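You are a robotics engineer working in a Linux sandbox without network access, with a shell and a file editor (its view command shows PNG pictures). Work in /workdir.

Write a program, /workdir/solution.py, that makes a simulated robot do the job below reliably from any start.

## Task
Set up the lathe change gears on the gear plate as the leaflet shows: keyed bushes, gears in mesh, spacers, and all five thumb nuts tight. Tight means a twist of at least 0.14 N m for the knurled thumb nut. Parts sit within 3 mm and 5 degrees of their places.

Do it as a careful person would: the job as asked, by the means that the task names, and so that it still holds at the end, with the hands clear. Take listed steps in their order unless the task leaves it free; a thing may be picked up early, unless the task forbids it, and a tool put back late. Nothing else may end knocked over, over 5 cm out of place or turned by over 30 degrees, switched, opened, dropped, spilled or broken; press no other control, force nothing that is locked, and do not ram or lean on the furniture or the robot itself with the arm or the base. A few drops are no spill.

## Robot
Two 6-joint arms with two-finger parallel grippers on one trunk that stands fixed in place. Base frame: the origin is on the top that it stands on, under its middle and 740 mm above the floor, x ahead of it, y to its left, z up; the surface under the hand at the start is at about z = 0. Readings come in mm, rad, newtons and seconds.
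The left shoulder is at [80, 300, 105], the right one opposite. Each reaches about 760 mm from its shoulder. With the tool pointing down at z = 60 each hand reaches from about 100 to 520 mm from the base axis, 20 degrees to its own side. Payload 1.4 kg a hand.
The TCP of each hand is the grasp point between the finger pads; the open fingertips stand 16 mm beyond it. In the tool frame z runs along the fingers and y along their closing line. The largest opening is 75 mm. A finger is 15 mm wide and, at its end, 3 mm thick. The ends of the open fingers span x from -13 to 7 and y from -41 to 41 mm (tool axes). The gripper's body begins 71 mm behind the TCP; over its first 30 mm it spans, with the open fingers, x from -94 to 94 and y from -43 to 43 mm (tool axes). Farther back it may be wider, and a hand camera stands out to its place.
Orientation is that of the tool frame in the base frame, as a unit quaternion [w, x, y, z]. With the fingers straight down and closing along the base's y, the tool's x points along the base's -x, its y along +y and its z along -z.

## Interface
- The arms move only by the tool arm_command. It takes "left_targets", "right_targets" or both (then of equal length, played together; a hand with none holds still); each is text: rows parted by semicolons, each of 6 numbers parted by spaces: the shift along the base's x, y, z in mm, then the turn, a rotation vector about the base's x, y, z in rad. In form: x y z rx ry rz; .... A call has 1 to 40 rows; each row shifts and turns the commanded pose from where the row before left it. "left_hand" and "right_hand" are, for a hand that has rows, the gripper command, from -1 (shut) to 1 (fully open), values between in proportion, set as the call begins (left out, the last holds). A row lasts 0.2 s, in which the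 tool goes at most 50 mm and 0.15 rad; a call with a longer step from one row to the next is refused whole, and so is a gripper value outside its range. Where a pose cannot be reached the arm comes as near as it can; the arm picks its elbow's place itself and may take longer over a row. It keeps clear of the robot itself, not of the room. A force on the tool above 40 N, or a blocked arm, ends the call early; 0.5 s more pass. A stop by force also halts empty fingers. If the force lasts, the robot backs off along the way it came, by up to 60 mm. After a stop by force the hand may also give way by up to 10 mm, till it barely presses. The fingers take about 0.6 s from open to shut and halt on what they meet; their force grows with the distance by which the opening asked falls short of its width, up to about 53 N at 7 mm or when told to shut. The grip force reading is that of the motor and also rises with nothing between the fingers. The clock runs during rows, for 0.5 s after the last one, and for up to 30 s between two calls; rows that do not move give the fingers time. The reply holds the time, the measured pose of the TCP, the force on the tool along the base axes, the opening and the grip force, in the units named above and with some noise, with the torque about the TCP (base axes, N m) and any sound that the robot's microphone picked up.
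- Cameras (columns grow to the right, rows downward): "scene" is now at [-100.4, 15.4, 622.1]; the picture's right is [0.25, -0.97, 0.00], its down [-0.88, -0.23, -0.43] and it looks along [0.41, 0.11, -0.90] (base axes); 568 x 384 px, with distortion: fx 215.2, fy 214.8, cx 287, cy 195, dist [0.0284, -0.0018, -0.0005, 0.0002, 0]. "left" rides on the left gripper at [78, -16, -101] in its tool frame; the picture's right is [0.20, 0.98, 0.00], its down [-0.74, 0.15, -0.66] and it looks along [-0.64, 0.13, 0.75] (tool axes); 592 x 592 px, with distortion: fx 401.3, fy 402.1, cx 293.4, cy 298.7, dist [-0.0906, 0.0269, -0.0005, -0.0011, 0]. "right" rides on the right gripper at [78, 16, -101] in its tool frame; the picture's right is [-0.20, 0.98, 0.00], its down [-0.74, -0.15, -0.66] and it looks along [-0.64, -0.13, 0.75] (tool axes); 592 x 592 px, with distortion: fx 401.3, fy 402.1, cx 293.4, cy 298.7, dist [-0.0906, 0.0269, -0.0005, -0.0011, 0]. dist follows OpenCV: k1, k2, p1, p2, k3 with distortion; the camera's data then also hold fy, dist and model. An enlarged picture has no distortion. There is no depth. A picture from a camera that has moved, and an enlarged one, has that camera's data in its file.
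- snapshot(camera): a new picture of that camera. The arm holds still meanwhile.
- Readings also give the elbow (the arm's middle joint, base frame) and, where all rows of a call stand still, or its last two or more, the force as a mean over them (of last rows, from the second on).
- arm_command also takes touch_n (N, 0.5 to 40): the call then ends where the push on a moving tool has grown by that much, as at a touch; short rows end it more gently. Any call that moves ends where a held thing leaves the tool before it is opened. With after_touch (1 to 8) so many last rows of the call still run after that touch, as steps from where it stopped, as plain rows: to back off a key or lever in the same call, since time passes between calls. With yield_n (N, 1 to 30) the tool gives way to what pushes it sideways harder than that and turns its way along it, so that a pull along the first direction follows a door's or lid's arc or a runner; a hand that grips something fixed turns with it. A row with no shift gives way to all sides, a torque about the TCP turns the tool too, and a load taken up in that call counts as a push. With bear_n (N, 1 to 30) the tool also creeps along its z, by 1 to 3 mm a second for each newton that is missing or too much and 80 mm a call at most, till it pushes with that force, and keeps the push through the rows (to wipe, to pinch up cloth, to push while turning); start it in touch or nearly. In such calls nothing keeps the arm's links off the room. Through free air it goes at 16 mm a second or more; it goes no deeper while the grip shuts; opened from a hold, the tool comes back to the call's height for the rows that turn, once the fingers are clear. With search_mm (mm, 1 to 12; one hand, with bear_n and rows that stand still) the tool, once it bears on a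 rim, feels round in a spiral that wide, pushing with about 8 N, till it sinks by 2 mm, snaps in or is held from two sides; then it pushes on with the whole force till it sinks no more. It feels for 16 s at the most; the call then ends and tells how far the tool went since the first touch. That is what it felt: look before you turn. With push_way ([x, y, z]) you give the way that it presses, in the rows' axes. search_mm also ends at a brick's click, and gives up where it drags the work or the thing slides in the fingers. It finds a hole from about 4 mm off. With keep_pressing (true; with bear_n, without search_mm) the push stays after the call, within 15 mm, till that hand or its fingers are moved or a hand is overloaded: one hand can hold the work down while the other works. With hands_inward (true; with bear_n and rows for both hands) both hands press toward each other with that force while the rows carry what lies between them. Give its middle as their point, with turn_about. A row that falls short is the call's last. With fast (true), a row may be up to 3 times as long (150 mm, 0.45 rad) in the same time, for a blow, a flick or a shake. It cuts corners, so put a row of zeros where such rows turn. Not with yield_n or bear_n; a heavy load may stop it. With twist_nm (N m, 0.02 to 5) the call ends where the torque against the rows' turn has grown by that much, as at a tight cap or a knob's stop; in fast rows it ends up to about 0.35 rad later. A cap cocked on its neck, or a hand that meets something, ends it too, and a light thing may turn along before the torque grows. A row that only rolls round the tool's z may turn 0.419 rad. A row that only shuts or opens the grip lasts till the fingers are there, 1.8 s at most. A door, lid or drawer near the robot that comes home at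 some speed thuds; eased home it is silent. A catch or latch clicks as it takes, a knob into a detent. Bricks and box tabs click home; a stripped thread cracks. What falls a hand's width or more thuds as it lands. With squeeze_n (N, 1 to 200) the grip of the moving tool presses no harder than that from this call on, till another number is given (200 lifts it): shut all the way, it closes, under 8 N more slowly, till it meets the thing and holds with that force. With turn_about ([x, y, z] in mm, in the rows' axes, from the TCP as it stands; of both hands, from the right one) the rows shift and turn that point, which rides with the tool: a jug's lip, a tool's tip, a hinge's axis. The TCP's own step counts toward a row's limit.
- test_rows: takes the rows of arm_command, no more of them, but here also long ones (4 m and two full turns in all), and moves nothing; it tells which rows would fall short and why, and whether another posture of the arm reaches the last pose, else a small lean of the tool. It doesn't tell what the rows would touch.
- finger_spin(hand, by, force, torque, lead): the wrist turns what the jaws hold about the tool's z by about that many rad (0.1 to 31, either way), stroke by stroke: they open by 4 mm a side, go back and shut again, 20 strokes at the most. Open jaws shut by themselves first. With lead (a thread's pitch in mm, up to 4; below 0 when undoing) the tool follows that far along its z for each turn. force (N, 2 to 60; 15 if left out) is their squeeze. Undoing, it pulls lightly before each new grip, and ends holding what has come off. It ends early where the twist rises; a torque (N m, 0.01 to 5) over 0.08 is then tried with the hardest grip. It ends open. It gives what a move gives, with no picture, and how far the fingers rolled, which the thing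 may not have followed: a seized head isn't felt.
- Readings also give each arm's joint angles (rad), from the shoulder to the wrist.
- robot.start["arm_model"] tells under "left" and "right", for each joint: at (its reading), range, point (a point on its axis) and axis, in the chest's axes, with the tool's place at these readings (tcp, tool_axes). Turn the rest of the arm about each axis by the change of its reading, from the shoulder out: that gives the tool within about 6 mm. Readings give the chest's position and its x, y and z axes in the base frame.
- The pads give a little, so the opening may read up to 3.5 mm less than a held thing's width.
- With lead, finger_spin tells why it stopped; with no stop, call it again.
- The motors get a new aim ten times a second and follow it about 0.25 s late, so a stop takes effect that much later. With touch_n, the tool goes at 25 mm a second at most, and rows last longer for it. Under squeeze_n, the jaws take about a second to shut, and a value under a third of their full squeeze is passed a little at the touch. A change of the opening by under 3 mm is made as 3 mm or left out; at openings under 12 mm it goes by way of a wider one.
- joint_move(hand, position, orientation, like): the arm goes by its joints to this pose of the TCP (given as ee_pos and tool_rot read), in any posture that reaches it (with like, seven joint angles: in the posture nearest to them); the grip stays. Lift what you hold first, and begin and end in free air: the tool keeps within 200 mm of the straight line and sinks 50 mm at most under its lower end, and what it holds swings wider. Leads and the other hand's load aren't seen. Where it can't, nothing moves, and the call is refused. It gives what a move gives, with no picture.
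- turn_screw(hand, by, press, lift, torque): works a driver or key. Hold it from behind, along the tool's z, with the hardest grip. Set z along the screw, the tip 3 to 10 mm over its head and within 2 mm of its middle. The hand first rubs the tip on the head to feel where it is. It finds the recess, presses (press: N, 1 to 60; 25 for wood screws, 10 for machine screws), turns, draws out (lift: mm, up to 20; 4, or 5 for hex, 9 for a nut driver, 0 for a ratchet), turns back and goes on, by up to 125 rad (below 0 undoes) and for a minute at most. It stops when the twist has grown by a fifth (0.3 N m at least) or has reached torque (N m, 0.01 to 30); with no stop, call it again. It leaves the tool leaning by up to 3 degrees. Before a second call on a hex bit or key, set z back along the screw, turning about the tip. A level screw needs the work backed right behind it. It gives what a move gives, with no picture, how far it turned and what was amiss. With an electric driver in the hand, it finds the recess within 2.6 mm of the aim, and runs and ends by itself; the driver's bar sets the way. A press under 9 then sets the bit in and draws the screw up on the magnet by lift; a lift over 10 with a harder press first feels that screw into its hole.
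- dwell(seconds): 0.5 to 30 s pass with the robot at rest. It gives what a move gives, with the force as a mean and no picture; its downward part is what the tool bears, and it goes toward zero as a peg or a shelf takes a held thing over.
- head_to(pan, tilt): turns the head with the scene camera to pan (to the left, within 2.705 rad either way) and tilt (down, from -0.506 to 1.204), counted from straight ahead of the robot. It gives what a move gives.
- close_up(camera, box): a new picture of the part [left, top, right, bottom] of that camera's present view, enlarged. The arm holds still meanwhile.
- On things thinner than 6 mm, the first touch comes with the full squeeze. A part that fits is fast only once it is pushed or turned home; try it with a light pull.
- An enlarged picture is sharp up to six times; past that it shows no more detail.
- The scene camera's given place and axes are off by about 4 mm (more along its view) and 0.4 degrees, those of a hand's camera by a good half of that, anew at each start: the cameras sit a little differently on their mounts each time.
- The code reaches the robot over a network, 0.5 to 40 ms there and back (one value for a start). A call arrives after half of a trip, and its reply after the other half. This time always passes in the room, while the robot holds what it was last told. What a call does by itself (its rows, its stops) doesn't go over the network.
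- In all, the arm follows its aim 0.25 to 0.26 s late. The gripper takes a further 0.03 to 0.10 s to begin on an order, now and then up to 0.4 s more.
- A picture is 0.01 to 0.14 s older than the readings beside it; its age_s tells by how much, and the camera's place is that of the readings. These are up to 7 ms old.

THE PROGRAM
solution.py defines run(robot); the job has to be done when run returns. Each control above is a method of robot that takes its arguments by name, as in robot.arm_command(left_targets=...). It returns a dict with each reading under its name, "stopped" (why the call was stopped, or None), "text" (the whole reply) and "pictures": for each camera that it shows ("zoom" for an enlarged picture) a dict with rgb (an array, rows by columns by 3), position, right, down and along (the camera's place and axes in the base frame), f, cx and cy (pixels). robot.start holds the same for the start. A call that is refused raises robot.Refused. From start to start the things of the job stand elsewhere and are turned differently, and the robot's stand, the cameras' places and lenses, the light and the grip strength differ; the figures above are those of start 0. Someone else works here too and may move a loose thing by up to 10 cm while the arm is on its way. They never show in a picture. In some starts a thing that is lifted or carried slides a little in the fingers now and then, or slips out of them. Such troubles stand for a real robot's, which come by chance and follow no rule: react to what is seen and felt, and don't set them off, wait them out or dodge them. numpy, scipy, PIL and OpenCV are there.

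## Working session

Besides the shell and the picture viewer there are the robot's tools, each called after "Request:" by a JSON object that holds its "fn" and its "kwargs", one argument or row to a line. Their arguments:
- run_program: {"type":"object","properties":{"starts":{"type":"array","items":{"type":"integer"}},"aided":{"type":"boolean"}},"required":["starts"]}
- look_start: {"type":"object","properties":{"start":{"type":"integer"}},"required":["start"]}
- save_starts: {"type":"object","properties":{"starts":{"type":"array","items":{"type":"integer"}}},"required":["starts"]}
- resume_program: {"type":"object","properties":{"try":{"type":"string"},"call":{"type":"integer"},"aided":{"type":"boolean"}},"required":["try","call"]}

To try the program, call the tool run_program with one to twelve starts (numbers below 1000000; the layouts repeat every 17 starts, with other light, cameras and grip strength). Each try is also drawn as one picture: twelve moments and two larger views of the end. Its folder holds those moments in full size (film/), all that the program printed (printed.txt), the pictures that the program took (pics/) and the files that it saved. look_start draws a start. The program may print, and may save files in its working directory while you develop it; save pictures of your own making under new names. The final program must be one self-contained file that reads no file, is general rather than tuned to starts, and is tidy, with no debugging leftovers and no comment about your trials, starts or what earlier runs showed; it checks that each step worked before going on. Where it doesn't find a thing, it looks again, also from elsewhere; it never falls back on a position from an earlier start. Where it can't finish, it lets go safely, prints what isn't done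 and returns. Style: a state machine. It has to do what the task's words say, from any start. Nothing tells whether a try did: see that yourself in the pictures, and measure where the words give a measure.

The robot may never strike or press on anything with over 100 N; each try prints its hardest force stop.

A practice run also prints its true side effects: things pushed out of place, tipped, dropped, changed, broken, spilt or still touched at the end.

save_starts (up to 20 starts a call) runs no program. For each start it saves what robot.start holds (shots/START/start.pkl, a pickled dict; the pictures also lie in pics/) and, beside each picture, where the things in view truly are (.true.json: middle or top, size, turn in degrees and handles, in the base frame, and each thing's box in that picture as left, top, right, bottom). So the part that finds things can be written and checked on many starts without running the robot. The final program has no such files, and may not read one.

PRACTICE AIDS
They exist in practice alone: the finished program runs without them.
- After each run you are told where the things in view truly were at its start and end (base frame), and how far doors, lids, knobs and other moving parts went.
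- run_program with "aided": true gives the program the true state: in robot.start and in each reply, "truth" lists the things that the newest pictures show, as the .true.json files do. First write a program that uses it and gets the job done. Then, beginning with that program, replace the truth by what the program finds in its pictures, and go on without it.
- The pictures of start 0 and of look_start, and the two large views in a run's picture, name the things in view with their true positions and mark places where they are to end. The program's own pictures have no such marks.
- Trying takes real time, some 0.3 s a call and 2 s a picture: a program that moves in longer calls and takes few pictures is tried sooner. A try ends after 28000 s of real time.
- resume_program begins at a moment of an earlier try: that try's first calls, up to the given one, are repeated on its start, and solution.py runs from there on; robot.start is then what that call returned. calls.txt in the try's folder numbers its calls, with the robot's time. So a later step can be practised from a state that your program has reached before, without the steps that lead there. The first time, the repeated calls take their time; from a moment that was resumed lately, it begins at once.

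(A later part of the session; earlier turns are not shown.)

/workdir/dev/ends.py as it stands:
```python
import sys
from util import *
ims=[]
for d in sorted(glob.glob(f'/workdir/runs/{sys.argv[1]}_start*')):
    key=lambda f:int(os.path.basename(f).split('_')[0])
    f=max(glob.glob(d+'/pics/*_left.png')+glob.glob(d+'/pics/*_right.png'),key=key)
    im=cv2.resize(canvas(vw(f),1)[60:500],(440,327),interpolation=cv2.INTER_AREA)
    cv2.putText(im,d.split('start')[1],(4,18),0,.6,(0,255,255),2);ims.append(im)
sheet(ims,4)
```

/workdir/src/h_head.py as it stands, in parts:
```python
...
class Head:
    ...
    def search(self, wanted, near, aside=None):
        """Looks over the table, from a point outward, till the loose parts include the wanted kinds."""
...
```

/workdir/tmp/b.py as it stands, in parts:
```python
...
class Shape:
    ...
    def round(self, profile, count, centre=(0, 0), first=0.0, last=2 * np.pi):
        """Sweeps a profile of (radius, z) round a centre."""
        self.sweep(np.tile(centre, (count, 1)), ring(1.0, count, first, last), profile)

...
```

Request:
{"fn": "run_program", "kwargs": {
  "starts": [522,523,524,525,526,682,683,684,687,689,690,696]
}}

```text
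start 522: the program ran to its end; ended at 2998 s after 1664 calls; force stops 0; side effects: none; picture: runs/036_start522/film.png
truly, at the start (base frame, mm): keyed bush middle [165.0, 142.0, 14.0], turned 73.0 degrees; change gear middle [226.0, 350.0, 6.0], turned -122.0 degrees; gear spacer middle [81.0, -175.0, 6.0], turned -13.0 degrees; keyed bush middle [196.0, 69.0, 14.0], turned 122.0 degrees; change gear middle [330.0, 619.0, 6.0], turned -54.0 degrees; gear spacer middle [261.0, -207.0, 6.0], turned 121.0 degrees; change gear middle [416.0, 304.0, 6.0], turned -179.0 degrees; change gear middle [393.0, 120.0, 6.0], turned -58.0 degrees; keyed bush middle [161.0, -79.0, 14.0], turned -91.0 degrees; change gear middle [166.0, 523.0, 6.0], turned 57.0 degrees; change gear middle [396.0, 415.0, 6.0], turned -138.0 degrees; keyed bush middle [487.0, -177.0, 14.0], turned 75.0 degrees; change gear middle [551.0, 434.0, 6.0], turned -3.0 degrees; gear spacer middle [460.0, -259.0, 6.0], turned -175.0 degrees; knurled thumb nut middle [328.0, -105.0, 8.0], turned 174.0 degrees; knurled thumb nut middle [275.0, -313.0, 8.0], turned -92.0 degrees
truly, at the end (base frame, mm): change gear middle [293.0, 250.0, 32.0], turned -121.0 degrees; gear spacer middle [291.0, 70.0, 43.0], turned -73.0 degrees; change gear middle [314.0, 208.0, 32.0], turned -103.0 degrees; gear spacer middle [294.0, 251.0, 43.0], turned -123.0 degrees; change gear middle [293.0, 163.0, 32.0], turned 90.0 degrees; change gear middle [293.0, 163.0, 43.0], turned 90.0 degrees; change gear middle [312.0, 113.0, 43.0], turned -6.0 degrees; change gear middle [292.0, 70.0, 32.0], turned -74.0 degrees; gear spacer middle [314.0, 207.0, 43.0], turned -103.0 degrees; knurled thumb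 nut middle [293.0, 163.0, 57.0], turned -170.0 degrees; knurled thumb nut middle [312.0, 113.0, 57.0], turned 25.0 degrees; knurled thumb nut middle [314.0, 208.0, 57.0], turned -7.0 degrees; knurled thumb nut middle [294.0, 251.0, 57.0], turned 96.0 degrees; knurled thumb nut middle [292.0, 70.0, 57.0], turned -28.0 degrees
Setback: the keyed bush is not where it was
Setback: the right arm did not get through: stopped in row 6 (right hand): the held thing left the tool; the commanded pose is now the measured one
Setback: the left arm did not get through: stopped in row 17 (left hand): the held thing left the tool; the commanded pose is now the measured one
Setback: the right arm did not get through: stopped in row 6 (right hand): the held thing left the tool; the commanded pose is now the measured one
The gear train is set up.

start 523: the program ran to its end; ended at 2787 s after 1508 calls; force stops 0; side effects: none; picture: runs/036_start523/film.png
truly, at the start (base frame, mm): keyed bush middle [355.0, 91.0, 14.0], turned -122.0 degrees; change gear middle [637.0, 380.0, 6.0], turned 124.0 degrees; gear spacer middle [7.0, -187.0, 6.0], turned -6.0 degrees; keyed bush middle [23.0, 104.0, 14.0], turned -151.0 degrees; change gear middle [720.0, 432.0, 6.0], turned -135.0 degrees; gear spacer middle [-88.0, -41.0, 6.0], turned -180.0 degrees; keyed bush middle [120.0, 117.0, 14.0], turned 86.0 degrees; change gear middle [431.0, 135.0, 6.0], turned 112.0 degrees; change gear middle [558.0, 284.0, 6.0], turned -118.0 degrees; keyed bush middle [240.0, 284.0, 14.0], turned -29.0 degrees; change gear middle [502.0, 381.0, 6.0], turned -24.0 degrees; change gear middle [617.0, 192.0, 6.0], turned -15.0 degrees; keyed bush middle [71.0, -127.0,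 14.0], turned 156.0 degrees; change gear middle [678.0, 256.0, 6.0], turned -143.0 degrees; gear spacer middle [299.0, 17.0, 6.0], turned -84.0 degrees; knurled thumb nut middle [245.0, -76.0, 8.0], turned -56.0 degrees
truly, at the end (base frame, mm): change gear middle [385.0, 253.0, 32.0], turned -56.0 degrees; gear spacer middle [256.0, 126.0, 43.0], turned 16.0 degrees; change gear middle [369.0, 208.0, 32.0], turned -71.0 degrees; gear spacer middle [369.0, 208.0, 43.0], turned -69.0 degrees; change gear middle [323.0, 191.0, 32.0], turned -95.0 degrees; change gear middle [323.0, 192.0, 43.0], turned -95.0 degrees; change gear middle [300.0, 142.0, 43.0], turned -101.0 degrees; change gear middle [256.0, 126.0, 32.0], turned 15.0 degrees; gear spacer middle [385.0, 253.0, 43.0], turned -59.0 degrees; knurled thumb nut middle [323.0, 191.0, 57.0], turned -22.0 degrees; knurled thumb nut middle [385.0, 252.0, 57.0], turned -66.0 degrees; knurled thumb nut middle [256.0, 126.0, 57.0], turned -52.0 degrees; knurled thumb nut middle [369.0, 208.0, 57.0], turned -110.0 degrees; knurled thumb nut middle [300.0, 142.0, 57.0], turned -69.0 degrees
Setback: the gear 27 is not where it was
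The gear train is set up.

start 524: the program ran to its end; ended at 2714 s after 1437 calls; force stops 0; side effects: none; picture: runs/036_start524/film.png
truly, at the start (base frame, mm): keyed bush middle [181.0, 84.0, 14.0], turned -169.0 degrees; gear spacer middle [259.0, -305.0, 6.0], turned 136.0 degrees; keyed bush middle [417.0, 48.0, 14.0], turned -116.0 degrees; change gear middle [235.0, 661.0, 6.0], turned -142.0 degrees; gear spacer middle [368.0, -168.0, 6.0], turned 71.0 degrees; keyed bush middle [132.0, -55.0, 14.0], turned -56.0 degrees; change gear middle [398.0, 310.0, 6.0], turned 101.0 degrees; change gear middle [163.0, 546.0, 6.0], turned -87.0 degrees; keyed bush middle [369.0, -290.0, 14.0], turned 74.0 degrees; change gear middle [532.0, 455.0, 6.0], turned 58.0 degrees; change gear middle [424.0, 429.0, 6.0], turned 26.0 degrees; keyed bush middle [209.0, -133.0, 14.0], turned -168.0 degrees; gear spacer middle [136.0, 141.0, 6.0], turned 6.0 degrees; knurled thumb nut middle [192.0, 167.0, 8.0], turned -131.0 degrees; knurled thumb nut middle [374.0, -343.0, 8.0], turned -154.0 degrees; knurled thumb nut middle [445.0, -112.0, 8.0], turned -57.0 degrees
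truly, at the end (base frame, mm): change gear middle [294.0, 250.0, 32.0], turned -121.0 degrees; gear spacer middle [313.0, 208.0, 43.0], turned 43.0 degrees; change gear middle [314.0, 208.0, 32.0], turned 42.0 degrees; gear spacer middle [291.0, 70.0, 43.0], turned 121.0 degrees; change gear middle [294.0, 163.0, 32.0], turned 105.0 degrees; change gear middle [294.0, 163.0, 43.0], turned 105.0 degrees; keyed bush middle [292.0, 70.0, 36.0], turned 119.0 degrees; change gear middle [312.0, 113.0, 43.0], turned -148.0 degrees; change gear middle [292.0, 71.0, 32.0], turned 118.0 degrees; gear spacer middle [294.0, 250.0, 43.0], turned -119.0 degrees; knurled thumb nut middle [294.0, 250.0, 57.0], turned 106.0 degrees; knurled thumb nut middle [293.0, 163.0, 57.0], turned 88.0 degrees; knurled thumb nut middle [292.0, 70.0, 57.0], turned 156.0 degrees; knurled thumb nut middle [312.0, 113.0, 57.0], turned -20.0 degrees; knurled thumb nut middle [314.0, 208.0, 57.0], turned -97.0 degrees
The gear train is set up.

start 525: the program ran to its end; ended at 2551 s after 1429 calls; force stops 0; side effects: none; picture: runs/036_start525/film.png
truly, at the start (base frame, mm): keyed bush middle [235.0, -374.0, 14.0], turned -169.0 degrees; gear spacer middle [264.0, -155.0, 6.0], turned -104.0 degrees; keyed bush middle [301.0, -233.0, 14.0], turned -130.0 degrees; change gear middle [194.0, 346.0, 6.0], turned -174.0 degrees; gear spacer middle [394.0, 43.0, 6.0], turned -77.0 degrees; keyed bush middle [426.0, 134.0, 14.0], turned 150.0 degrees; change gear middle [412.0, 378.0, 6.0], turned -15.0 degrees; change gear middle [401.0, 476.0, 6.0], turned 112.0 degrees; keyed bush middle [220.0, 33.0, 14.0], turned -135.0 degrees; change gear middle [133.0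, 119.0, 6.0], turned 146.0 degrees; change gear middle [573.0, 375.0, 6.0], turned 172.0 degrees; keyed bush middle [98.0, 49.0, 14.0], turned -30.0 degrees; change gear middle [194.0, 635.0, 6.0], turned 109.0 degrees; gear spacer middle [508.0, -179.0, 6.0], turned -8.0 degrees; knurled thumb nut middle [417.0, 291.0, 8.0], turned -145.0 degrees; knurled thumb nut middle [325.0, -45.0, 8.0], turned 160.0 degrees
truly, at the end (base frame, mm): change gear middle [295.0, 250.0, 32.0], turned -30.0 degrees; gear spacer middle [315.0, 208.0, 43.0], turned 104.0 degrees; keyed bush middle [292.0, 70.0, 36.0], turned 143.0 degrees; change gear middle [314.0, 208.0, 32.0], turned 106.0 degrees; gear spacer middle [294.0, 251.0, 43.0], turned -30.0 degrees; change gear middle [293.0, 163.0, 32.0], turned 82.0 degrees; change gear middle [294.0, 163.0, 43.0], turned 82.0 degrees; change gear middle [312.0, 113.0, 43.0], turned -115.0 degrees; change gear middle [292.0, 70.0, 32.0], turned 143.0 degrees; gear spacer middle [292.0, 70.0, 43.0], turned 143.0 degrees; knurled thumb nut middle [314.0, 208.0, 57.0], turned -162.0 degrees; knurled thumb nut middle [293.0, 163.0, 57.0], turned 27.0 degrees; knurled thumb nut middle [294.0, 251.0, 57.0], turned -63.0 degrees; knurled thumb nut middle [292.0, 70.0, 57.0], turned 128.0 degrees; knurled thumb nut middle [312.0, 113.0, 57.0], turned 67.0 degrees
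Setback: the right arm did not get through: stopped in row 6 (right hand): the held thing left the tool; the commanded pose is now the measured one
The gear train is set up.

start 526: the program ran to its end; ended at 2711 s after 1446 calls; force stops 0; side effects: none; picture: runs/036_start526/film.png
truly, at the start (base frame, mm): keyed bush middle [434.0, 136.0, 14.0], turned -144.0 degrees; change gear middle [543.0, 338.0, 6.0], turned -5.0 degrees; gear spacer middle [160.0, -119.0, 6.0], turned 5.0 degrees; keyed bush middle [180.0, -5.0, 14.0], turned -170.0 degrees; change gear middle [489.0, 400.0, 6.0], turned 44.0 degrees; gear spacer middle [-12.0, -105.0, 6.0], turned 12.0 degrees; keyed bush middle [305.0, 301.0, 14.0], turned 97.0 degrees; change gear middle [499.0, 187.0, 6.0], turned 33.0 degrees; change gear middle [704.0, 443.0, 6.0], turned -153.0 degrees; keyed bush middle [169.0, 173.0, 14.0], turned 52.0 degrees; change gear middle [536.0, 467.0, 6.0], turned -97.0 degrees; change gear middle [348.0, 446.0, 6.0], turned -122.0 degrees; keyed bush middle [143.0, 244.0, 14.0], turned -34.0 degrees; gear spacer middle [316.0, 3.0, 6.0], turned 139.0 degrees; knurled thumb nut middle [131.0, 49.0, 8.0], turned 49.0 degrees; knurled thumb nut middle [79.0, -27.0, 8.0], turned -115.0 degrees
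truly, at the end (base frame, mm): change gear middle [385.0, 252.0, 32.0], turned 74.0 degrees; gear spacer middle [369.0, 208.0, 43.0], turned -112.0 degrees; change gear middle [369.0, 208.0, 32.0], turned -114.0 degrees; gear spacer middle [255.0, 126.0, 43.0], turned 159.0 degrees; change gear middle [323.0, 191.0, 32.0], turned 40.0 degrees; change gear middle [323.0, 191.0, 43.0], turned 39.0 degrees; change gear middle [300.0, 142.0, 43.0], turned -123.0 degrees; keyed bush middle [256.0, 126.0, 36.0], turned 160.0 degrees; change gear middle [255.0, 126.0, 32.0], turned 158.0 degrees; gear spacer middle [385.0, 253.0, 43.0], turned 75.0 degrees; knurled thumb nut middle [385.0, 252.0, 57.0], turned 176.0 degrees; knurled thumb nut middle [323.0, 191.0, 57.0], turned -55.0 degrees; knurled thumb nut middle [300.0, 142.0, 57.0], turned 32.0 degrees; knurled thumb nut middle [369.0, 208.0, 57.0], turned 136.0 degrees; knurled thumb nut middle [256.0, 126.0, 57.0], turned 85.0 degrees
Setback: the keyed bush is not where it was
Setback: the left arm did not get through: stopped in row 4 (left hand): the held thing left the tool; the commanded pose is now the measured one
The gear train is set up.

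start 682: the program ran to its end; ended at 3137 s after 1676 calls; force stops 0; side effects: none; picture: runs/036_start682/film.png
truly, at the start (base frame, mm): keyed bush middle [490.0, -434.0, 14.0], turned -59.0 degrees; change gear middle [140.0, 168.0, 6.0], turned -45.0 degrees; gear spacer middle [809.0, -327.0, 6.0], turned -53.0 degrees; keyed bush middle [521.0, -241.0, 14.0], turned -98.0 degrees; change gear middle [104.0, -27.0, 6.0], turned -13.0 degrees; gear spacer middle [723.0, -389.0, 6.0], turned -175.0 degrees; change gear middle [205.0, -208.0, 6.0], turned 7.0 degrees; change gear middle [146.0, -123.0, 6.0], turned -47.0 degrees; keyed bush middle [295.0, -248.0, 14.0], turned 142.0 degrees; change gear middle [10.0, 158.0, 6.0], turned 131.0 degrees; change gear middle [224.0, 45.0, 6.0], turned 40.0 degrees; keyed bush middle [649.0, -516.0, 14.0], turned 67.0 degrees; change gear middle [308.0, 198.0, 6.0], turned -141.0 degrees; gear spacer middle [634.0, -231.0, 6.0], turned 110.0 degrees; knurled thumb nut middle [383.0, -16.0, 8.0], turned -165.0 degrees; knurled thumb nut middle [622.0, -376.0, 8.0], turned 17.0 degrees
truly, at the end (base frame, mm): keyed bush middle [388.0, -159.0, 36.0], turned 133.0 degrees; change gear middle [279.0, -75.0, 32.0], turned -24.0 degrees; gear spacer middle [405.0, -204.0, 43.0], turned -58.0 degrees; keyed bush middle [339.0, -136.0, 36.0], turned 76.0 degrees; change gear middle [323.0, -91.0, 32.0], turned 143.0 degrees; gear spacer middle [323.0, -91.0, 43.0], turned 141.0 degrees; keyed bush middle [323.0, -91.0, 36.0], turned 142.0 degrees; change gear middle [339.0, -136.0, 32.0], turned 75.0 degrees; change gear middle [340.0, -136.0, 43.0], turned 75.0 degrees; keyed bush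 middle [278.0, -75.0, 36.0], turned -22.0 degrees; change gear middle [389.0, -159.0, 43.0], turned 132.0 degrees; keyed bush middle [404.0, -203.0, 36.0], turned -56.0 degrees; change gear middle [405.0, -203.0, 32.0], turned -59.0 degrees; gear spacer middle [278.0, -75.0, 43.0], turned -24.0 degrees; knurled thumb nut middle [322.0, -91.0, 57.0], turned -170.0 degrees; knurled thumb nut middle [404.0, -204.0, 57.0], turned -73.0 degrees
Setback: the thumb nut slipped out
The gear train is set up.

start 683: the program ran to its end; ended at 3126 s after 1865 calls; force stops 0; side effects: none; picture: runs/036_start683/film.png
truly, at the start (base frame, mm): keyed bush middle [525.0, -108.0, 14.0], turned -72.0 degrees; change gear middle [-95.0, 56.0, 6.0], turned 114.0 degrees; gear spacer middle [715.0, -283.0, 6.0], turned 25.0 degrees; keyed bush middle [540.0, -337.0, 14.0], turned -29.0 degrees; change gear middle [117.0, -162.0, 6.0], turned 47.0 degrees; gear spacer middle [498.0, -419.0, 6.0], turned 132.0 degrees; change gear middle [47.0, 155.0, 6.0], turned 28.0 degrees; change gear middle [392.0, -101.0, 6.0], turned 163.0 degrees; keyed bush middle [334.0, -381.0, 14.0], turned 114.0 degrees; change gear middle [325.0, -39.0, 6.0], turned 75.0 degrees; change gear middle [287.0, 167.0, 6.0], turned -77.0 degrees; keyed bush middle [672.0, -381.0, 14.0], turned -150.0 degrees; change gear middle [160.0, 7.0, 6.0], turned -145.0 degrees; gear spacer middle [500.0, -155.0, 6.0], turned -137.0 degrees; knurled thumb nut middle [462.0, -56.0, 8.0], turned 135.0 degrees; knurled thumb nut middle [181.0, -220.0, 8.0], turned 165.0 degrees
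truly, at the end (base frame, mm): keyed bush middle [304.0, -172.0, 36.0], turned 102.0 degrees; change gear middle [243.0, -109.0, 32.0], turned 152.0 degrees; gear spacer middle [369.0, -239.0, 43.0], turned 89.0 degrees; keyed bush middle [353.0, -195.0, 36.0], turned 132.0 degrees; change gear middle [287.0, -125.0, 32.0], turned -42.0 degrees; gear spacer middle [243.0, -110.0, 43.0], turned 153.0 degrees; keyed bush middle [287.0, -126.0, 36.0], turned -44.0 degrees; change gear middle [303.0, -172.0, 43.0], turned 103.0 degrees; keyed bush middle [243.0, -110.0, 36.0], turned 153.0 degrees; change gear middle [353.0, -195.0, 32.0], turned 130.0 degrees; change gear middle [353.0, -195.0, 43.0], turned 132.0 degrees; keyed bush middle [369.0, -239.0, 36.0], turned 88.0 degrees; change gear middle [369.0, -239.0, 32.0], turned 89.0 degrees; gear spacer middle [287.0, -125.0, 43.0], turned -45.0 degrees; knurled thumb nut middle [304.0, -172.0, 57.0], turned 123.0 degrees; knurled thumb nut middle [243.0, -110.0, 57.0], turned -5.0 degrees
Setback: the right arm did not get through: stopped in row 5 (right hand): the held thing left the tool; the commanded pose is now the measured one
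Setback: no thumb nut is to be seen
The gear train is set up.

start 684: the program ran to its end; ended at 2960 s after 1584 calls; force stops 0; side effects: none; picture: runs/036_start684/film.png
truly, at the start (base frame, mm): keyed bush middle [51.0, 60.0, 14.0], turned -170.0 degrees; change gear middle [750.0, 365.0, 6.0], turned 174.0 degrees; gear spacer middle [164.0, 196.0, 6.0], turned -114.0 degrees; keyed bush middle [366.0, 74.0, 14.0], turned 146.0 degrees; change gear middle [570.0, 353.0, 6.0], turned -3.0 degrees; gear spacer middle [409.0, 137.0, 6.0], turned 98.0 degrees; keyed bush middle [195.0, 273.0, 14.0], turned 60.0 degrees; change gear middle [620.0, 185.0, 6.0], turned -100.0 degrees; change gear middle [300.0, 323.0, 6.0], turned 77.0 degrees; keyed bush middle [203.0, 11.0, 14.0], turned -152.0 degrees; change gear middle [429.0, 532.0, 6.0], turned -111.0 degrees; change gear middle [372.0, 403.0, 6.0], turned 3.0 degrees; keyed bush middle [178.0, 74.0, 14.0], turned -23.0 degrees; change gear middle [692.0, 533.0, 6.0], turned 54.0 degrees; gear spacer middle [146.0, -199.0, 6.0], turned -14.0 degrees; knurled thumb nut middle [17.0, -80.0, 8.0], turned -108.0 degrees
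truly, at the end (base frame, mm): change gear middle [385.0, 253.0, 32.0], turned 75.0 degrees; gear spacer middle [385.0, 252.0, 43.0], turned 75.0 degrees; keyed bush middle [256.0, 126.0, 36.0], turned 46.0 degrees; change gear middle [369.0, 208.0, 32.0], turned -70.0 degrees; gear spacer middle [369.0, 208.0, 43.0], turned -69.0 degrees; change gear middle [323.0, 191.0, 32.0], turned 23.0 degrees; change gear middle [323.0, 191.0, 43.0], turned 23.0 degrees; change gear middle [300.0, 142.0, 43.0], turned 97.0 degrees; change gear middle [256.0, 126.0, 32.0], turned 47.0 degrees; gear spacer middle [256.0, 126.0, 43.0], turned 48.0 degrees; knurled thumb nut middle [256.0, 126.0, 57.0], turned 17.0 degrees; knurled thumb nut middle [323.0, 191.0, 57.0], turned 89.0 degrees; knurled thumb nut middle [369.0, 208.0, 57.0], turned 12.0 degrees; knurled thumb nut middle [385.0, 252.0, 57.0], turned -107.0 degrees; knurled thumb nut middle [300.0, 142.0, 57.0], turned -72.0 degrees
Setback: the gear 22 is not where it was
Setback: the left arm did not get through: stopped in row 7 (left hand): the held thing left the tool; the commanded pose is now the measured one
The gear train is set up.

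start 687: the program ran to its end; ended at 2697 s after 1401 calls; force stops 0; side effects: none; picture: runs/036_start687/film.png
truly, at the start (base frame, mm): keyed bush middle [607.0, -427.0, 14.0], turned 177.0 degrees; change gear middle [-26.0, 358.0, 6.0], turned -97.0 degrees; gear spacer middle [265.0, -253.0, 6.0], turned -98.0 degrees; change gear middle [131.0, 116.0, 6.0], turned 37.0 degrees; gear spacer middle [700.0, -244.0, 6.0], turned -69.0 degrees; keyed bush middle [361.0, -59.0, 14.0], turned -126.0 degrees; change gear middle [201.0, 319.0, 6.0], turned 117.0 degrees; change gear middle [109.0, -151.0, 6.0], turned 98.0 degrees; change gear middle [-114.0, 186.0, 6.0], turned 165.0 degrees; change gear middle [212.0, 60.0, 6.0], turned -175.0 degrees; keyed bush middle [307.0, -303.0, 14.0], turned 76.0 degrees; change gear middle [331.0, 207.0, 6.0], turned -124.0 degrees; gear spacer middle [491.0, -476.0, 6.0], turned -48.0 degrees; knurled thumb nut middle [342.0, -338.0, 8.0], turned 33.0 degrees; knurled thumb nut middle [199.0, -239.0, 8.0], turned -100.0 degrees; knurled thumb nut middle [493.0, -283.0, 8.0], turned 36.0 degrees
truly, at the end (base frame, mm): keyed bush middle [298.0, -168.0, 36.0], turned 114.0 degrees; change gear middle [172.0, -40.0, 32.0], turned -27.0 degrees; gear spacer middle [172.0, -40.0, 43.0], turned -30.0 degrees; change gear middle [217.0, -55.0, 32.0], turned -43.0 degrees; gear spacer middle [299.0, -168.0, 43.0], turned 114.0 degrees; keyed bush middle [282.0, -124.0, 36.0], turned -35.0 degrees; change gear middle [233.0, -102.0, 32.0], turned 134.0 degrees; change gear middle [233.0, -102.0, 43.0], turned 134.0 degrees; keyed bush middle [233.0, -102.0, 36.0], turned 133.0 degrees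; change gear middle [282.0, -124.0, 32.0], turned -33.0 degrees; change gear middle [283.0, -124.0, 43.0], turned -38.0 degrees; change gear middle [298.0, -169.0, 32.0], turned 116.0 degrees; gear spacer middle [217.0, -55.0, 43.0], turned -46.0 degrees; knurled thumb nut middle [216.0, -55.0, 57.0], turned -53.0 degrees; knurled thumb nut middle [172.0, -39.0, 57.0], turned 114.0 degrees; knurled thumb nut middle [282.0, -124.0, 57.0], turned 72.0 degrees
Setback: the gear 28 is not where it was
Setback: the right arm did not get through: stopped in row 6 (right hand): the held thing left the tool; the commanded pose is now the measured one
The gear train is set up.

start 689: the program ran to its end; ended at 2718 s after 1468 calls; force stops 0; side effects: none; picture: runs/036_start689/film.png
truly, at the start (base frame, mm): keyed bush middle [187.0, -43.0, 14.0], turned -92.0 degrees; change gear middle [357.0, 468.0, 6.0], turned -109.0 degrees; gear spacer middle [373.0, 72.0, 6.0], turned 146.0 degrees; keyed bush middle [-105.0, 31.0, 14.0], turned -66.0 degrees; change gear middle [634.0, 200.0, 6.0], turned -172.0 degrees; gear spacer middle [307.0, 318.0, 6.0], turned 128.0 degrees; keyed bush middle [152.0, 4.0, 14.0], turned -57.0 degrees; change gear middle [466.0, 126.0, 6.0], turned 43.0 degrees; change gear middle [509.0, 254.0, 6.0], turned 146.0 degrees; keyed bush middle [267.0, -137.0, 14.0], turned -173.0 degrees; change gear middle [614.0, 608.0, 6.0], turned -53.0 degrees; change gear middle [702.0, 384.0, 6.0], turned -29.0 degrees; keyed bush middle [56.0, -161.0, 14.0], turned 43.0 degrees; change gear middle [393.0, 385.0, 6.0], turned 156.0 degrees; gear spacer middle [69.0, 125.0, 6.0], turned 113.0 degrees; knurled thumb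 nut middle [436.0, 64.0, 8.0], turned 171.0 degrees
truly, at the end (base frame, mm): change gear middle [385.0, 252.0, 32.0], turned 95.0 degrees; gear spacer middle [256.0, 126.0, 43.0], turned -121.0 degrees; change gear middle [369.0, 208.0, 32.0], turned 112.0 degrees; gear spacer middle [369.0, 207.0, 43.0], turned 112.0 degrees; change gear middle [323.0, 191.0, 32.0], turned 29.0 degrees; change gear middle [323.0, 191.0, 43.0], turned 28.0 degrees; change gear middle [300.0, 142.0, 43.0], turned -125.0 degrees; change gear middle [256.0, 126.0, 32.0], turned -121.0 degrees; gear spacer middle [385.0, 252.0, 43.0], turned 94.0 degrees; knurled thumb nut middle [300.0, 142.0, 57.0], turned 159.0 degrees; knurled thumb nut middle [385.0, 252.0, 57.0], turned -18.0 degrees; knurled thumb nut middle [256.0, 126.0, 57.0], turned 83.0 degrees; knurled thumb nut middle [323.0, 191.0, 57.0], turned 150.0 degrees; knurled thumb nut middle [369.0, 208.0, 57.0], turned 29.0 degrees
Setback: the left arm did not get through: stopped in row 6 (left hand): the held thing left the tool; the commanded pose is now the measured one
The gear train is set up.

start 690: the program ran to its end; ended at 2642 s after 1440 calls; force stops 0; side effects: none; picture: runs/036_start690/film.png
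truly, at the start (base frame, mm): keyed bush middle [467.0, -317.0, 14.0], turned -150.0 degrees; change gear middle [102.0, 164.0, 6.0], turned 145.0 degrees; gear spacer middle [415.0, -337.0, 6.0], turned 142.0 degrees; keyed bush middle [505.0, -541.0, 14.0], turned -138.0 degrees; change gear middle [165.0, 230.0, 6.0], turned 7.0 degrees; gear spacer middle [542.0, -277.0, 6.0], turned 35.0 degrees; keyed bush middle [307.0, -303.0, 14.0], turned -20.0 degrees; change gear middle [104.0, -43.0, 6.0], turned -165.0 degrees; change gear middle [55.0, 90.0, 6.0], turned -90.0 degrees; keyed bush middle [611.0, -426.0, 14.0], turned 44.0 degrees; change gear middle [233.0, 100.0, 6.0], turned -107.0 degrees; change gear middle [361.0, -43.0, 6.0], turned 128.0 degrees; keyed bush middle [648.0, -490.0, 14.0], turned 163.0 degrees; change gear middle [407.0, -144.0, 6.0], turned -121.0 degrees; gear spacer middle [587.0, -599.0, 6.0], turned 154.0 degrees; knurled thumb nut middle [632.0, -225.0, 8.0], turned -48.0 degrees
truly, at the end (base frame, mm): keyed bush middle [243.0, -110.0, 36.0], turned -74.0 degrees; change gear middle [244.0, -110.0, 32.0], turned -76.0 degrees; gear spacer middle [243.0, -110.0, 43.0], turned -75.0 degrees; keyed bush middle [304.0, -172.0, 36.0], turned -74.0 degrees; change gear middle [287.0, -126.0, 32.0], turned -56.0 degrees; gear spacer middle [287.0, -126.0, 43.0], turned -60.0 degrees; keyed bush middle [287.0, -126.0, 36.0], turned -59.0 degrees; change gear middle [304.0, -172.0, 32.0], turned -76.0 degrees; change gear middle [304.0, -172.0, 43.0], turned -76.0 degrees; keyed bush middle [369.0, -239.0, 36.0], turned 56.0 degrees; change gear middle [353.0, -195.0, 43.0], turned 93.0 degrees; keyed bush middle [353.0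, -195.0, 36.0], turned 95.0 degrees; change gear middle [369.0, -239.0, 32.0], turned 57.0 degrees; gear spacer middle [369.0, -239.0, 43.0], turned 58.0 degrees; knurled thumb nut middle [369.0, -239.0, 57.0], turned -171.0 degrees; knurled thumb nut middle [243.0, -110.0, 57.0], turned -120.0 degrees
The gear train is set up.

start 696: the program ran to its end; ended at 2649 s after 1419 calls; force stops 0; side effects: none; picture: runs/036_start696/film.png
truly, at the start (base frame, mm): keyed bush middle [434.0, 136.0, 14.0], turned -144.0 degrees; change gear middle [543.0, 338.0, 6.0], turned -5.0 degrees; gear spacer middle [160.0, -119.0, 6.0], turned 5.0 degrees; keyed bush middle [180.0, -5.0, 14.0], turned -170.0 degrees; change gear middle [489.0, 400.0, 6.0], turned 44.0 degrees; gear spacer middle [-12.0, -105.0, 6.0], turned 12.0 degrees; keyed bush middle [305.0, 301.0, 14.0], turned 97.0 degrees; change gear middle [499.0, 187.0, 6.0], turned 33.0 degrees; change gear middle [704.0, 443.0, 6.0], turned -153.0 degrees; keyed bush middle [169.0, 173.0, 14.0], turned 52.0 degrees; change gear middle [536.0, 467.0, 6.0], turned -97.0 degrees; change gear middle [348.0, 446.0, 6.0], turned -122.0 degrees; keyed bush middle [143.0, 244.0, 14.0], turned -34.0 degrees; gear spacer middle [316.0, 3.0, 6.0], turned 139.0 degrees; knurled thumb nut middle [131.0, 49.0, 8.0], turned 49.0 degrees; knurled thumb nut middle [79.0, -27.0, 8.0], turned -115.0 degrees
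truly, at the end (base frame, mm): change gear middle [385.0, 252.0, 32.0], turned -75.0 degrees; gear spacer middle [369.0, 207.0, 43.0], turned -111.0 degrees; change gear middle [369.0, 208.0, 32.0], turned -112.0 degrees; gear spacer middle [256.0, 127.0, 43.0], turned 166.0 degrees; change gear middle [323.0, 191.0, 32.0], turned 38.0 degrees; change gear middle [323.0, 192.0, 43.0], turned 38.0 degrees; change gear middle [300.0, 142.0, 43.0], turned -147.0 degrees; keyed bush middle [256.0, 126.0, 36.0], turned 166.0 degrees; change gear middle [256.0, 127.0, 32.0], turned 166.0 degrees; gear spacer middle [385.0, 252.0, 43.0], turned -78.0 degrees; knurled thumb nut middle [385.0, 252.0, 57.0], turned 177.0 degrees; knurled thumb nut middle [323.0, 191.0, 57.0], turned -55.0 degrees; knurled thumb nut middle [300.0, 142.0, 57.0], turned 32.0 degrees; knurled thumb nut middle [369.0, 208.0, 57.0], turned 135.0 degrees; knurled thumb nut middle [256.0, 126.0, 57.0], turned 86.0 degrees
Setback: the spacer is not where it was
The gear train is set up.
```

```bash
cd /workdir; cmp solution.py tmp/solution_v3.py && echo same; cat dev/runner.py dev/stub.py; grep -h "tighten\|stroke" runs/033_start85/log.txt | cut -c1-150 | tail -16; sed -n '/^class Bench/,/def room/p' src/f_bench.py | head -40; cd dev; python ends.py 036
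```

```text
same
import os
os.environ['OMP_NUM_THREADS']=os.environ['OPENBLAS_NUM_THREADS']='1'
import sys,pickle,time,traceback,shutil,glob,resource
if not os.path.exists('src'): shutil.copytree('/workdir/src','src',ignore=shutil.ignore_patterns('__pycache__'))
sys.path[:0]=[os.path.abspath('src')]
sys.dont_write_bytecode=True
import a_geom
from rec import Spy
spy=None
def note(*a): spy.P(*a)
def checkpoint(job):
    spy.P('==',job.state.__name__,job.steps[0] if job.steps else '','t%d c%d m%d'%(time.time()-t0,time.process_time(),resource.getrusage(0).ru_maxrss/1000))
    os.makedirs('st',exist_ok=True)
    with open('st/%d_%s.pkl'%(spy.n,job.state.__name__),'wb') as f: Pk(f).dump(job)
    if os.path.exists('/workdir/tmp/stop') or hook(job): raise Halt()
class Halt(Exception): pass
hook=lambda job:False
a_geom.note=note;a_geom.checkpoint=checkpoint
from k_job import *
cv2.setNumThreads(1)
View.__getstate__=lambda s:{k:v for k,v in s.__dict__.items() if k not in('rgb','tone','maps','clear')}
def _set(s,d): s.__dict__.update(d);s.clear=np.ones(s.size[::-1],np.uint8)
View.__setstate__=_set
import i_hand,zlib
_loc=i_hand.locate
def _locate(view,kind,guess,*a,**k):
    fit=_loc(view,kind,guess,*a,**k)
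    if isinstance(spy,Spy):
        with open('locates.pkl','ab') as f: Pk(f).dump((spy.n,spy.pics,zlib.compress(view.clear.tobytes()),kind,guess,a,k,fit))
    return fit
i_hand.locate=_locate
SHAPES=[PLATE]+[k.shape for k in KINDS]
class Pk(pickle.Pickler):
    def persistent_id(s,o):
        if isinstance(o,Spy): return 'robot'
        if isinstance(o,Kind): return o.name
        if isinstance(o,Shape): return SHAPES.index(o)
def load(path,robot):
    class Un(pickle.Unpickler):
        def persistent_load(s,i): return robot if i=='robot' else SHAPES[i] if isinstance(i,int) else next(k for k in KINDS if k.name==i)
    return Un(open(path,'rb') if isinstance(path,str) else path).load()
def go(robot,resume=None,stop=None,prep=None):
    global spy,t0,hook
    spy=Spy(robot);t0=time.time()
    if stop: hook=stop
    if resume:
        job=load(resume,spy);spy.n=int(os.path.basename(resume).split('_')[0])
    else: job=Job(spy)
    if prep: prep(job)
    try: job.run()
    except Halt: print('halted at',job.state.__name__,job.steps[:1] and job.steps[0])
    except Exception: spy.P(traceback.format_exc());print('CRASH')
import sys; sys.path[:0]=['/workdir/dev']
import runner
def run(robot):
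    runner.go(robot,stop=lambda j:j.setbacks>=4)
[2016 3329s]   tighten -0.22 tq 0.520 0.1 21.3
[2069 3436s]  stroke None 3.59 h 56.3 tq 0.110 22.2 [ 0.38 -0.41  0.03  0.65  0.56  0.  ]
[2078 3456s]  stroke None 3.59 h 56.3 tq 0.110 22.5 [ 0.48 -0.2  -0.17  0.54  0.53  0.  ]
[2087 3477s]  stroke None 3.59 h 55.6 tq 0.110 21.3 [-0.14 -0.86 -0.03  0.21  0.43  0.  ]
[2097 3500s]  stroke None 3.59 h 55.1 tq 0.090 22.8 [-0.64 -1.04 -0.01  0.08  0.51  0.  ]
[2106 3521s]  stroke None 3.58 h 54.2 tq 0.100 21.3 [-0.22 -0.69 -0.17 -0.18  0.55  0.  ]
[2115 3540s]  stroke None 3.58 h 53.4 tq 0.110 22.8 [ 0.18 -0.61  0.6   0.06  0.51  0.  ]
[2125 3564s]  stroke None 3.58 h 53.0 tq 0.090 21.3 [-0.51 -0.93  0.15  0.25  0.68  0.  ]
[2133 3581s]  stroke None 3.58 h 52.2 tq 0.110 22.8 [1.19 0.29 0.44 0.47 0.38 0.  ]
[2141 3599s]  stroke None 3.58 h 51.6 tq 0.110 21.3 [ 0.31 -0.31 -0.19  0.5   0.64  0.  ]
[2150 3619s]  stroke None 3.58 h 50.9 tq 0.100 22.8 [-0.05 -0.64  0.37 -0.08  0.23  0.  ]
[2160 3640s]  stroke stopped in row 15 (left hand): the torque grew by the amount asked; the commanded pose is now the measured one 1.92 h 50.5 tq -0.
[2161 3641s]   tighten -0.05 tq 0.240 0.11 21.3
[2162 3642s]   tighten -0.14 tq 0.300 0.11 21.3
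[2163 3643s]   tighten -0.24 tq 0.350 0.11 21.3
[2164 3644s]   tighten -0.30 tq 0.750 0.11 21.3
class Bench:
    """Knows where things are, and how much room they leave."""

    def __init__(self):
        self.plate = self.leaflet = None
        self.arms, self.loose = [], []
        self.stacks = [[] for _ in STUDS]
        self.doubtful = []                    # what looked somewhat like a part from afar
        self.table = [(0.0, 0.0)]             # points that are known to lie on the table

    def on_table(self, points, margin):
        corners = [apply(self.plate, at_height(SQUARE * PLATE_HALF, 0))[:, :2],
                   apply(self.leaflet, on_leaflet(LEAFLET_FACE[:2]))[:, :2]]
        hull = cv2.convexHull(np.float32(np.vstack([self.table, *corners, *(arm.linkage.base for arm in self.arms)])))
        return np.array([cv2.pointPolygonTest(hull, tuple(point[:2]), True) for point in points]) > margin

    def placed(self):
        """The parts on the studs, in the base frame."""
        return [Part(part.kind, self.plate @ part.pose) for stack in self.stacks for part in stack]

    def stack_under(self, part):
        """The parts on the stud over which a loose part is, or None if it is over none."""
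        gaps = norm(STUDS - apply(inverse(self.plate), part.middle)[:2], axis=1)
        return self.stacks[gaps.argmin()] if gaps.min() < 9 else None

    def over_stud(self, part):
        return self.stack_under(part) is not None

    def lay(self, part, place):
        """Notes how a loose part was seen to lie, leaving out what can only be an error of sight."""
        if part.kind.reversible and lean_of(place) > 2:
            place = place @ pose(turn((np.pi, 0, 0)), 2 * part.kind.middle)
        if Part(part.kind, place).stands:
            place = upright(*place[:3, 3], yaw_of(place))
        else:
            place = place @ pose(turn_z(-yaw_of(inverse(part.pose) @ place)))
        sunk = -self.from_plate(part.kind.outline(place)).min()
        part.pose = raised(place, max(sunk, 0) * (apply(place, part.kind.middle)[2] > PLATE_TOP))
        if part not in self.loose:
            self.loose.append(part)
```

View /workdir/tmp/m.png

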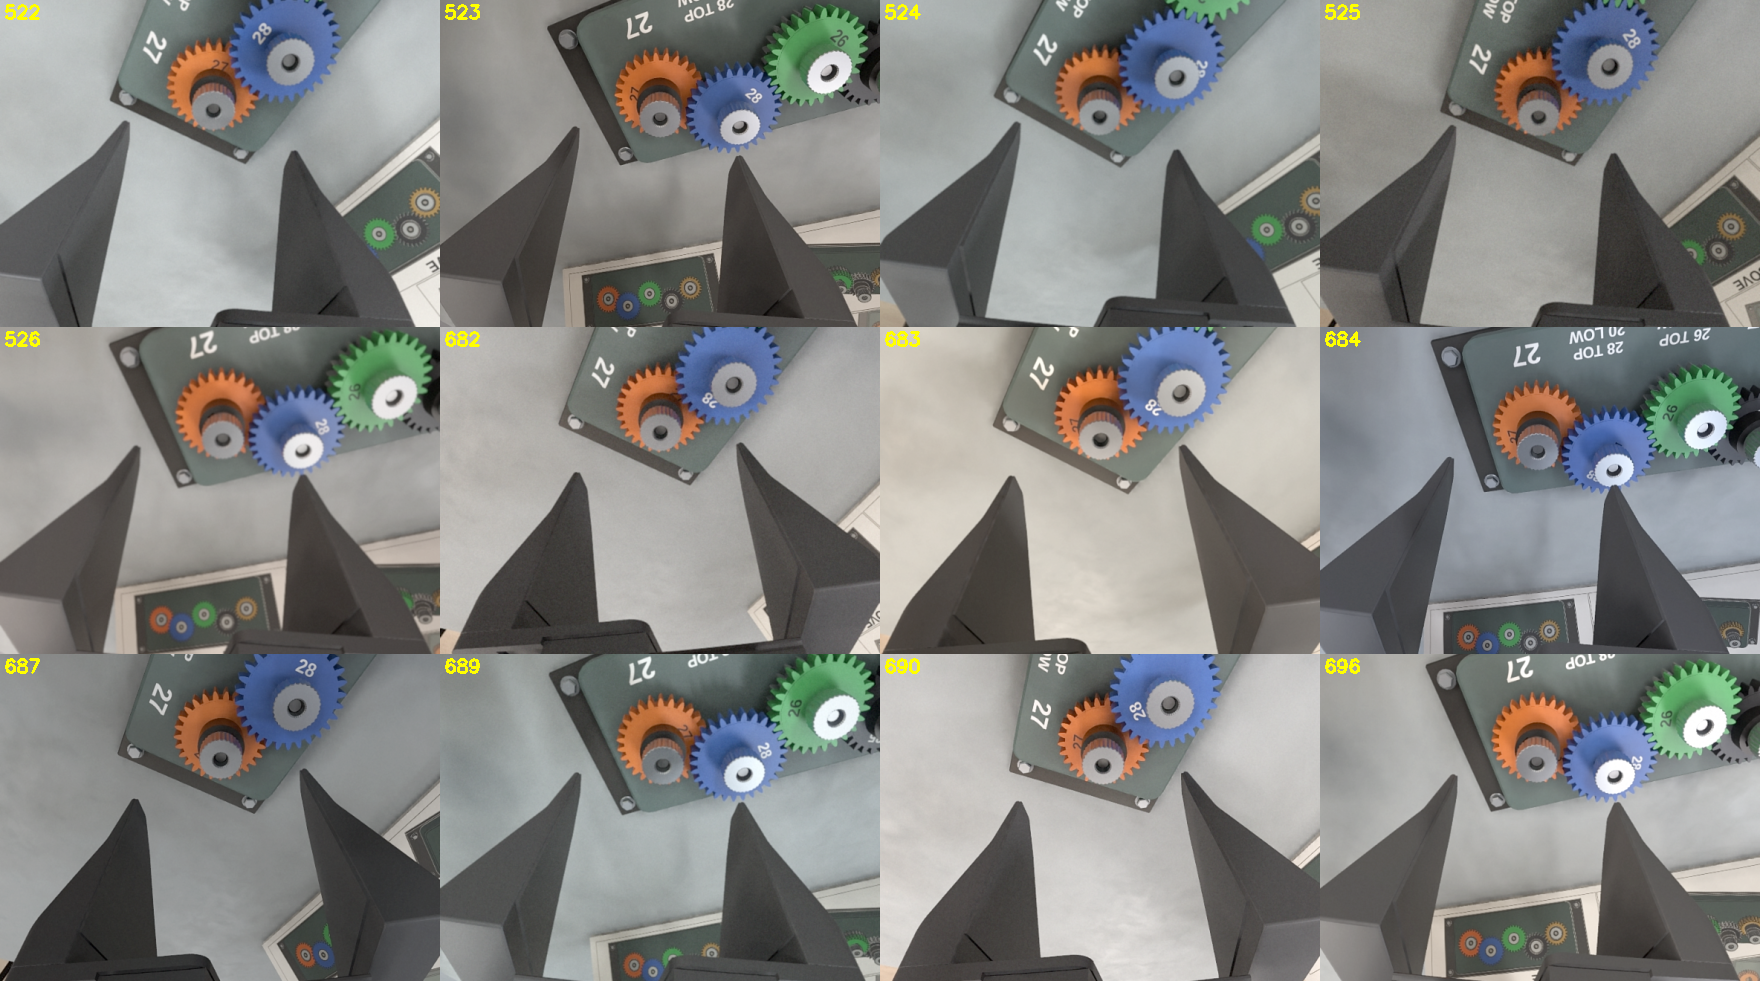

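```bash
cd /workdir; cat > dev/tq.py <<'E'
import glob,re,sys
n=0;short=0
for f in sorted(sum((glob.glob(f'/workdir/runs/{r}_start*/log.txt') for r in sys.argv[1:]),[])):
    seq=[]
    for l in list(open(f))+['']:
        m=re.search(r'\[(\d+).*tighten (\S+) tq (\S+) (\S+) (\S+)',l)
        if m: seq.append(m.groups())
        elif seq:
            n+=1
            if float(seq[-1][2])<0.5 or len(seq)<3:
                short+=1;print(f.split('/')[3],seq[0][0],'fr',seq[0][3][:4],' '.join(f'{s[1]}:{s[2][:-1]}' for s in seq),'DONE' if 'release' in l else 'more')
            seq=[]
print(n,short)
E
python dev/tq.py 028 029 030 033
```

```text
028_start49 1512 fr 0.09 -0.04:0.26 -0.12:0.48 DONE
029_start42 1509 fr 0.09 -0.04:0.24 -0.14:0.34 -0.23:0.41 DONE
029_start48 1592 fr 0.09 -0.05:0.32 -0.14:0.50 DONE
030_start54 1198 fr 0.1 -0.03:0.64 DONE
030_start55 1396 fr 0.09 -0.05:0.26 -0.12:0.62 DONE
030_start57 1235 fr 0.09 -0.05:0.33 -0.12:0.58 DONE
030_start62 1429 fr 0.09 -0.05:0.28 -0.14:0.29 -0.22:0.49 DONE
030_start73 1408 fr 0.09 -0.05:0.26 -0.14:0.23 more
030_start73 1418 fr 0.09 -0.04:0.32 -0.12:0.56 DONE
030_start73 2392 fr 0.09 -0.05:0.27 -0.15:0.36 DONE
033_start346 1265 fr 0.1 -0.04:0.30 -0.13:0.45 DONE
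033_start346 1416 fr 0.1 -0.04:0.26 -0.13:0.41 DONE
033_start348 2263 fr 0.09 -0.05:0.29 -0.15:0.36 DONE
033_start354 1453 fr 0.1 -0.05:0.25 -0.13:0.52 DONE
033_start85 1505 fr 0.1 -0.05:0.32 -0.14:0.37 DONE
033_start92 2206 fr 0.09 -0.05:0.29 -0.11:0.62 DONE
033_start94 3341 fr 0.09 -0.04:0.26 -0.14:0.36 DONE
033_start97 2144 fr 0.1 -0.04:0.29 -0.12:0.50 DONE
89 18
```

```bash
cd /workdir; cat > dev/t_.py <<'E'
import glob,re,sys,numpy as np,cv2
S=[]
for f in sorted(glob.glob('/workdir/runs/0[23]*_start*/log.txt')):
    seq=[]
    for l in list(open(f))+['']:
        m=re.search(r'\[(\d+).*tighten (\S+) tq (\S+) (\S+) (\S+)',l)
        if m: seq.append([float(x) for x in m.groups()])
        elif seq:
            if 'release' in l: S.append(np.array(seq))
            seq=[]
print(len(S));e=np.array([s[-1,2] for s in S]);print(np.histogram(e,np.arange(.3,1.01,.05)))
print('friction',np.percentile([s[0,3] for s in S],[0,10,50,90,100]))
pts=np.array([(r[1]-s[-1,1],r[2]-r[3]) for s in S if s[-1,2]>0.45 for r in s[:-1]])
for a in np.arange(0,.5,.05):
    k=(pts[:,0]>=a)&(pts[:,0]<a+.05)
    if k.any(): print('%.2f'%(a+.025),k.sum(),np.percentile(pts[k,1],[0,25,50,75,100]).round(2))
for s in S[-25:]: print(' '.join('%.2f:%.2f'%(r[1],r[2]-r[3]) for r in s))
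E
python dev/t_.py; grep -il "crack" runs/*/replies.txt runs/*/printed.txt runs/*/log.txt | head
```

```text
113
(array([ 0,  8,  2,  5,  7, 13, 25, 20, 13, 10,  7,  3,  0,  0]), array([0.3 , 0.35, 0.4 , 0.45, 0.5 , 0.55, 0.6 , 0.65, 0.7 , 0.75, 0.8 ,
       0.85, 0.9 , 0.95, 1.  ]))
friction [0.07 0.08 0.09 0.1  0.13]
0.03 22 [0.07 0.2  0.21 0.23 0.26]
0.08 78 [0.12 0.19 0.21 0.23 0.25]
0.12 21 [0.12 0.18 0.2  0.21 0.24]
0.18 69 [0.07 0.16 0.19 0.21 0.26]
0.23 1 [0.22 0.22 0.22 0.22 0.22]
0.28 5 [0.13 0.17 0.22 0.23 0.25]
0.33 1 [0.19 0.19 0.19 0.19 0.19]
0.38 4 [0.14 0.16 0.16 0.18 0.2 ]
-0.05:0.24 -0.15:0.25 -0.21:0.55
-0.05:0.15 -0.13:0.42
-0.05:0.20 -0.14:0.23 -0.22:0.49
-0.05:0.25 -0.15:0.23 -0.20:0.63
-0.05:0.20 -0.14:0.21 -0.19:0.72
-0.05:0.22 -0.14:0.27
-0.05:0.18 -0.15:0.23 -0.19:0.72
-0.05:0.20 -0.14:0.17 -0.24:0.21 -0.35:0.20 -0.41:0.47
-0.05:0.13 -0.15:0.21 -0.22:0.42
-0.05:0.13 -0.14:0.19 -0.24:0.24 -0.30:0.64
-0.05:0.20 -0.14:0.26 -0.19:0.77
-0.05:0.19 -0.15:0.24 -0.21:0.51
-0.05:0.22 -0.16:0.25 -0.21:0.52
-0.05:0.19 -0.14:0.19 -0.21:0.61
-0.05:0.20 -0.11:0.53
-0.05:0.19 -0.15:0.22 -0.21:0.54
-0.04:0.20 -0.14:0.23 -0.19:0.71
-0.05:0.11 -0.14:0.16 -0.21:0.46
-0.04:0.18 -0.14:0.21 -0.20:0.54
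-0.04:0.17 -0.14:0.27
-0.05:0.21 -0.15:0.24 -0.20:0.60
-0.05:0.20 -0.15:0.19 -0.19:0.63
-0.05:0.14 -0.15:0.25 -0.24:0.22 -0.35:0.14 -0.41:0.61
-0.05:0.17 -0.15:0.20 -0.18:0.75
-0.04:0.19 -0.12:0.40
```

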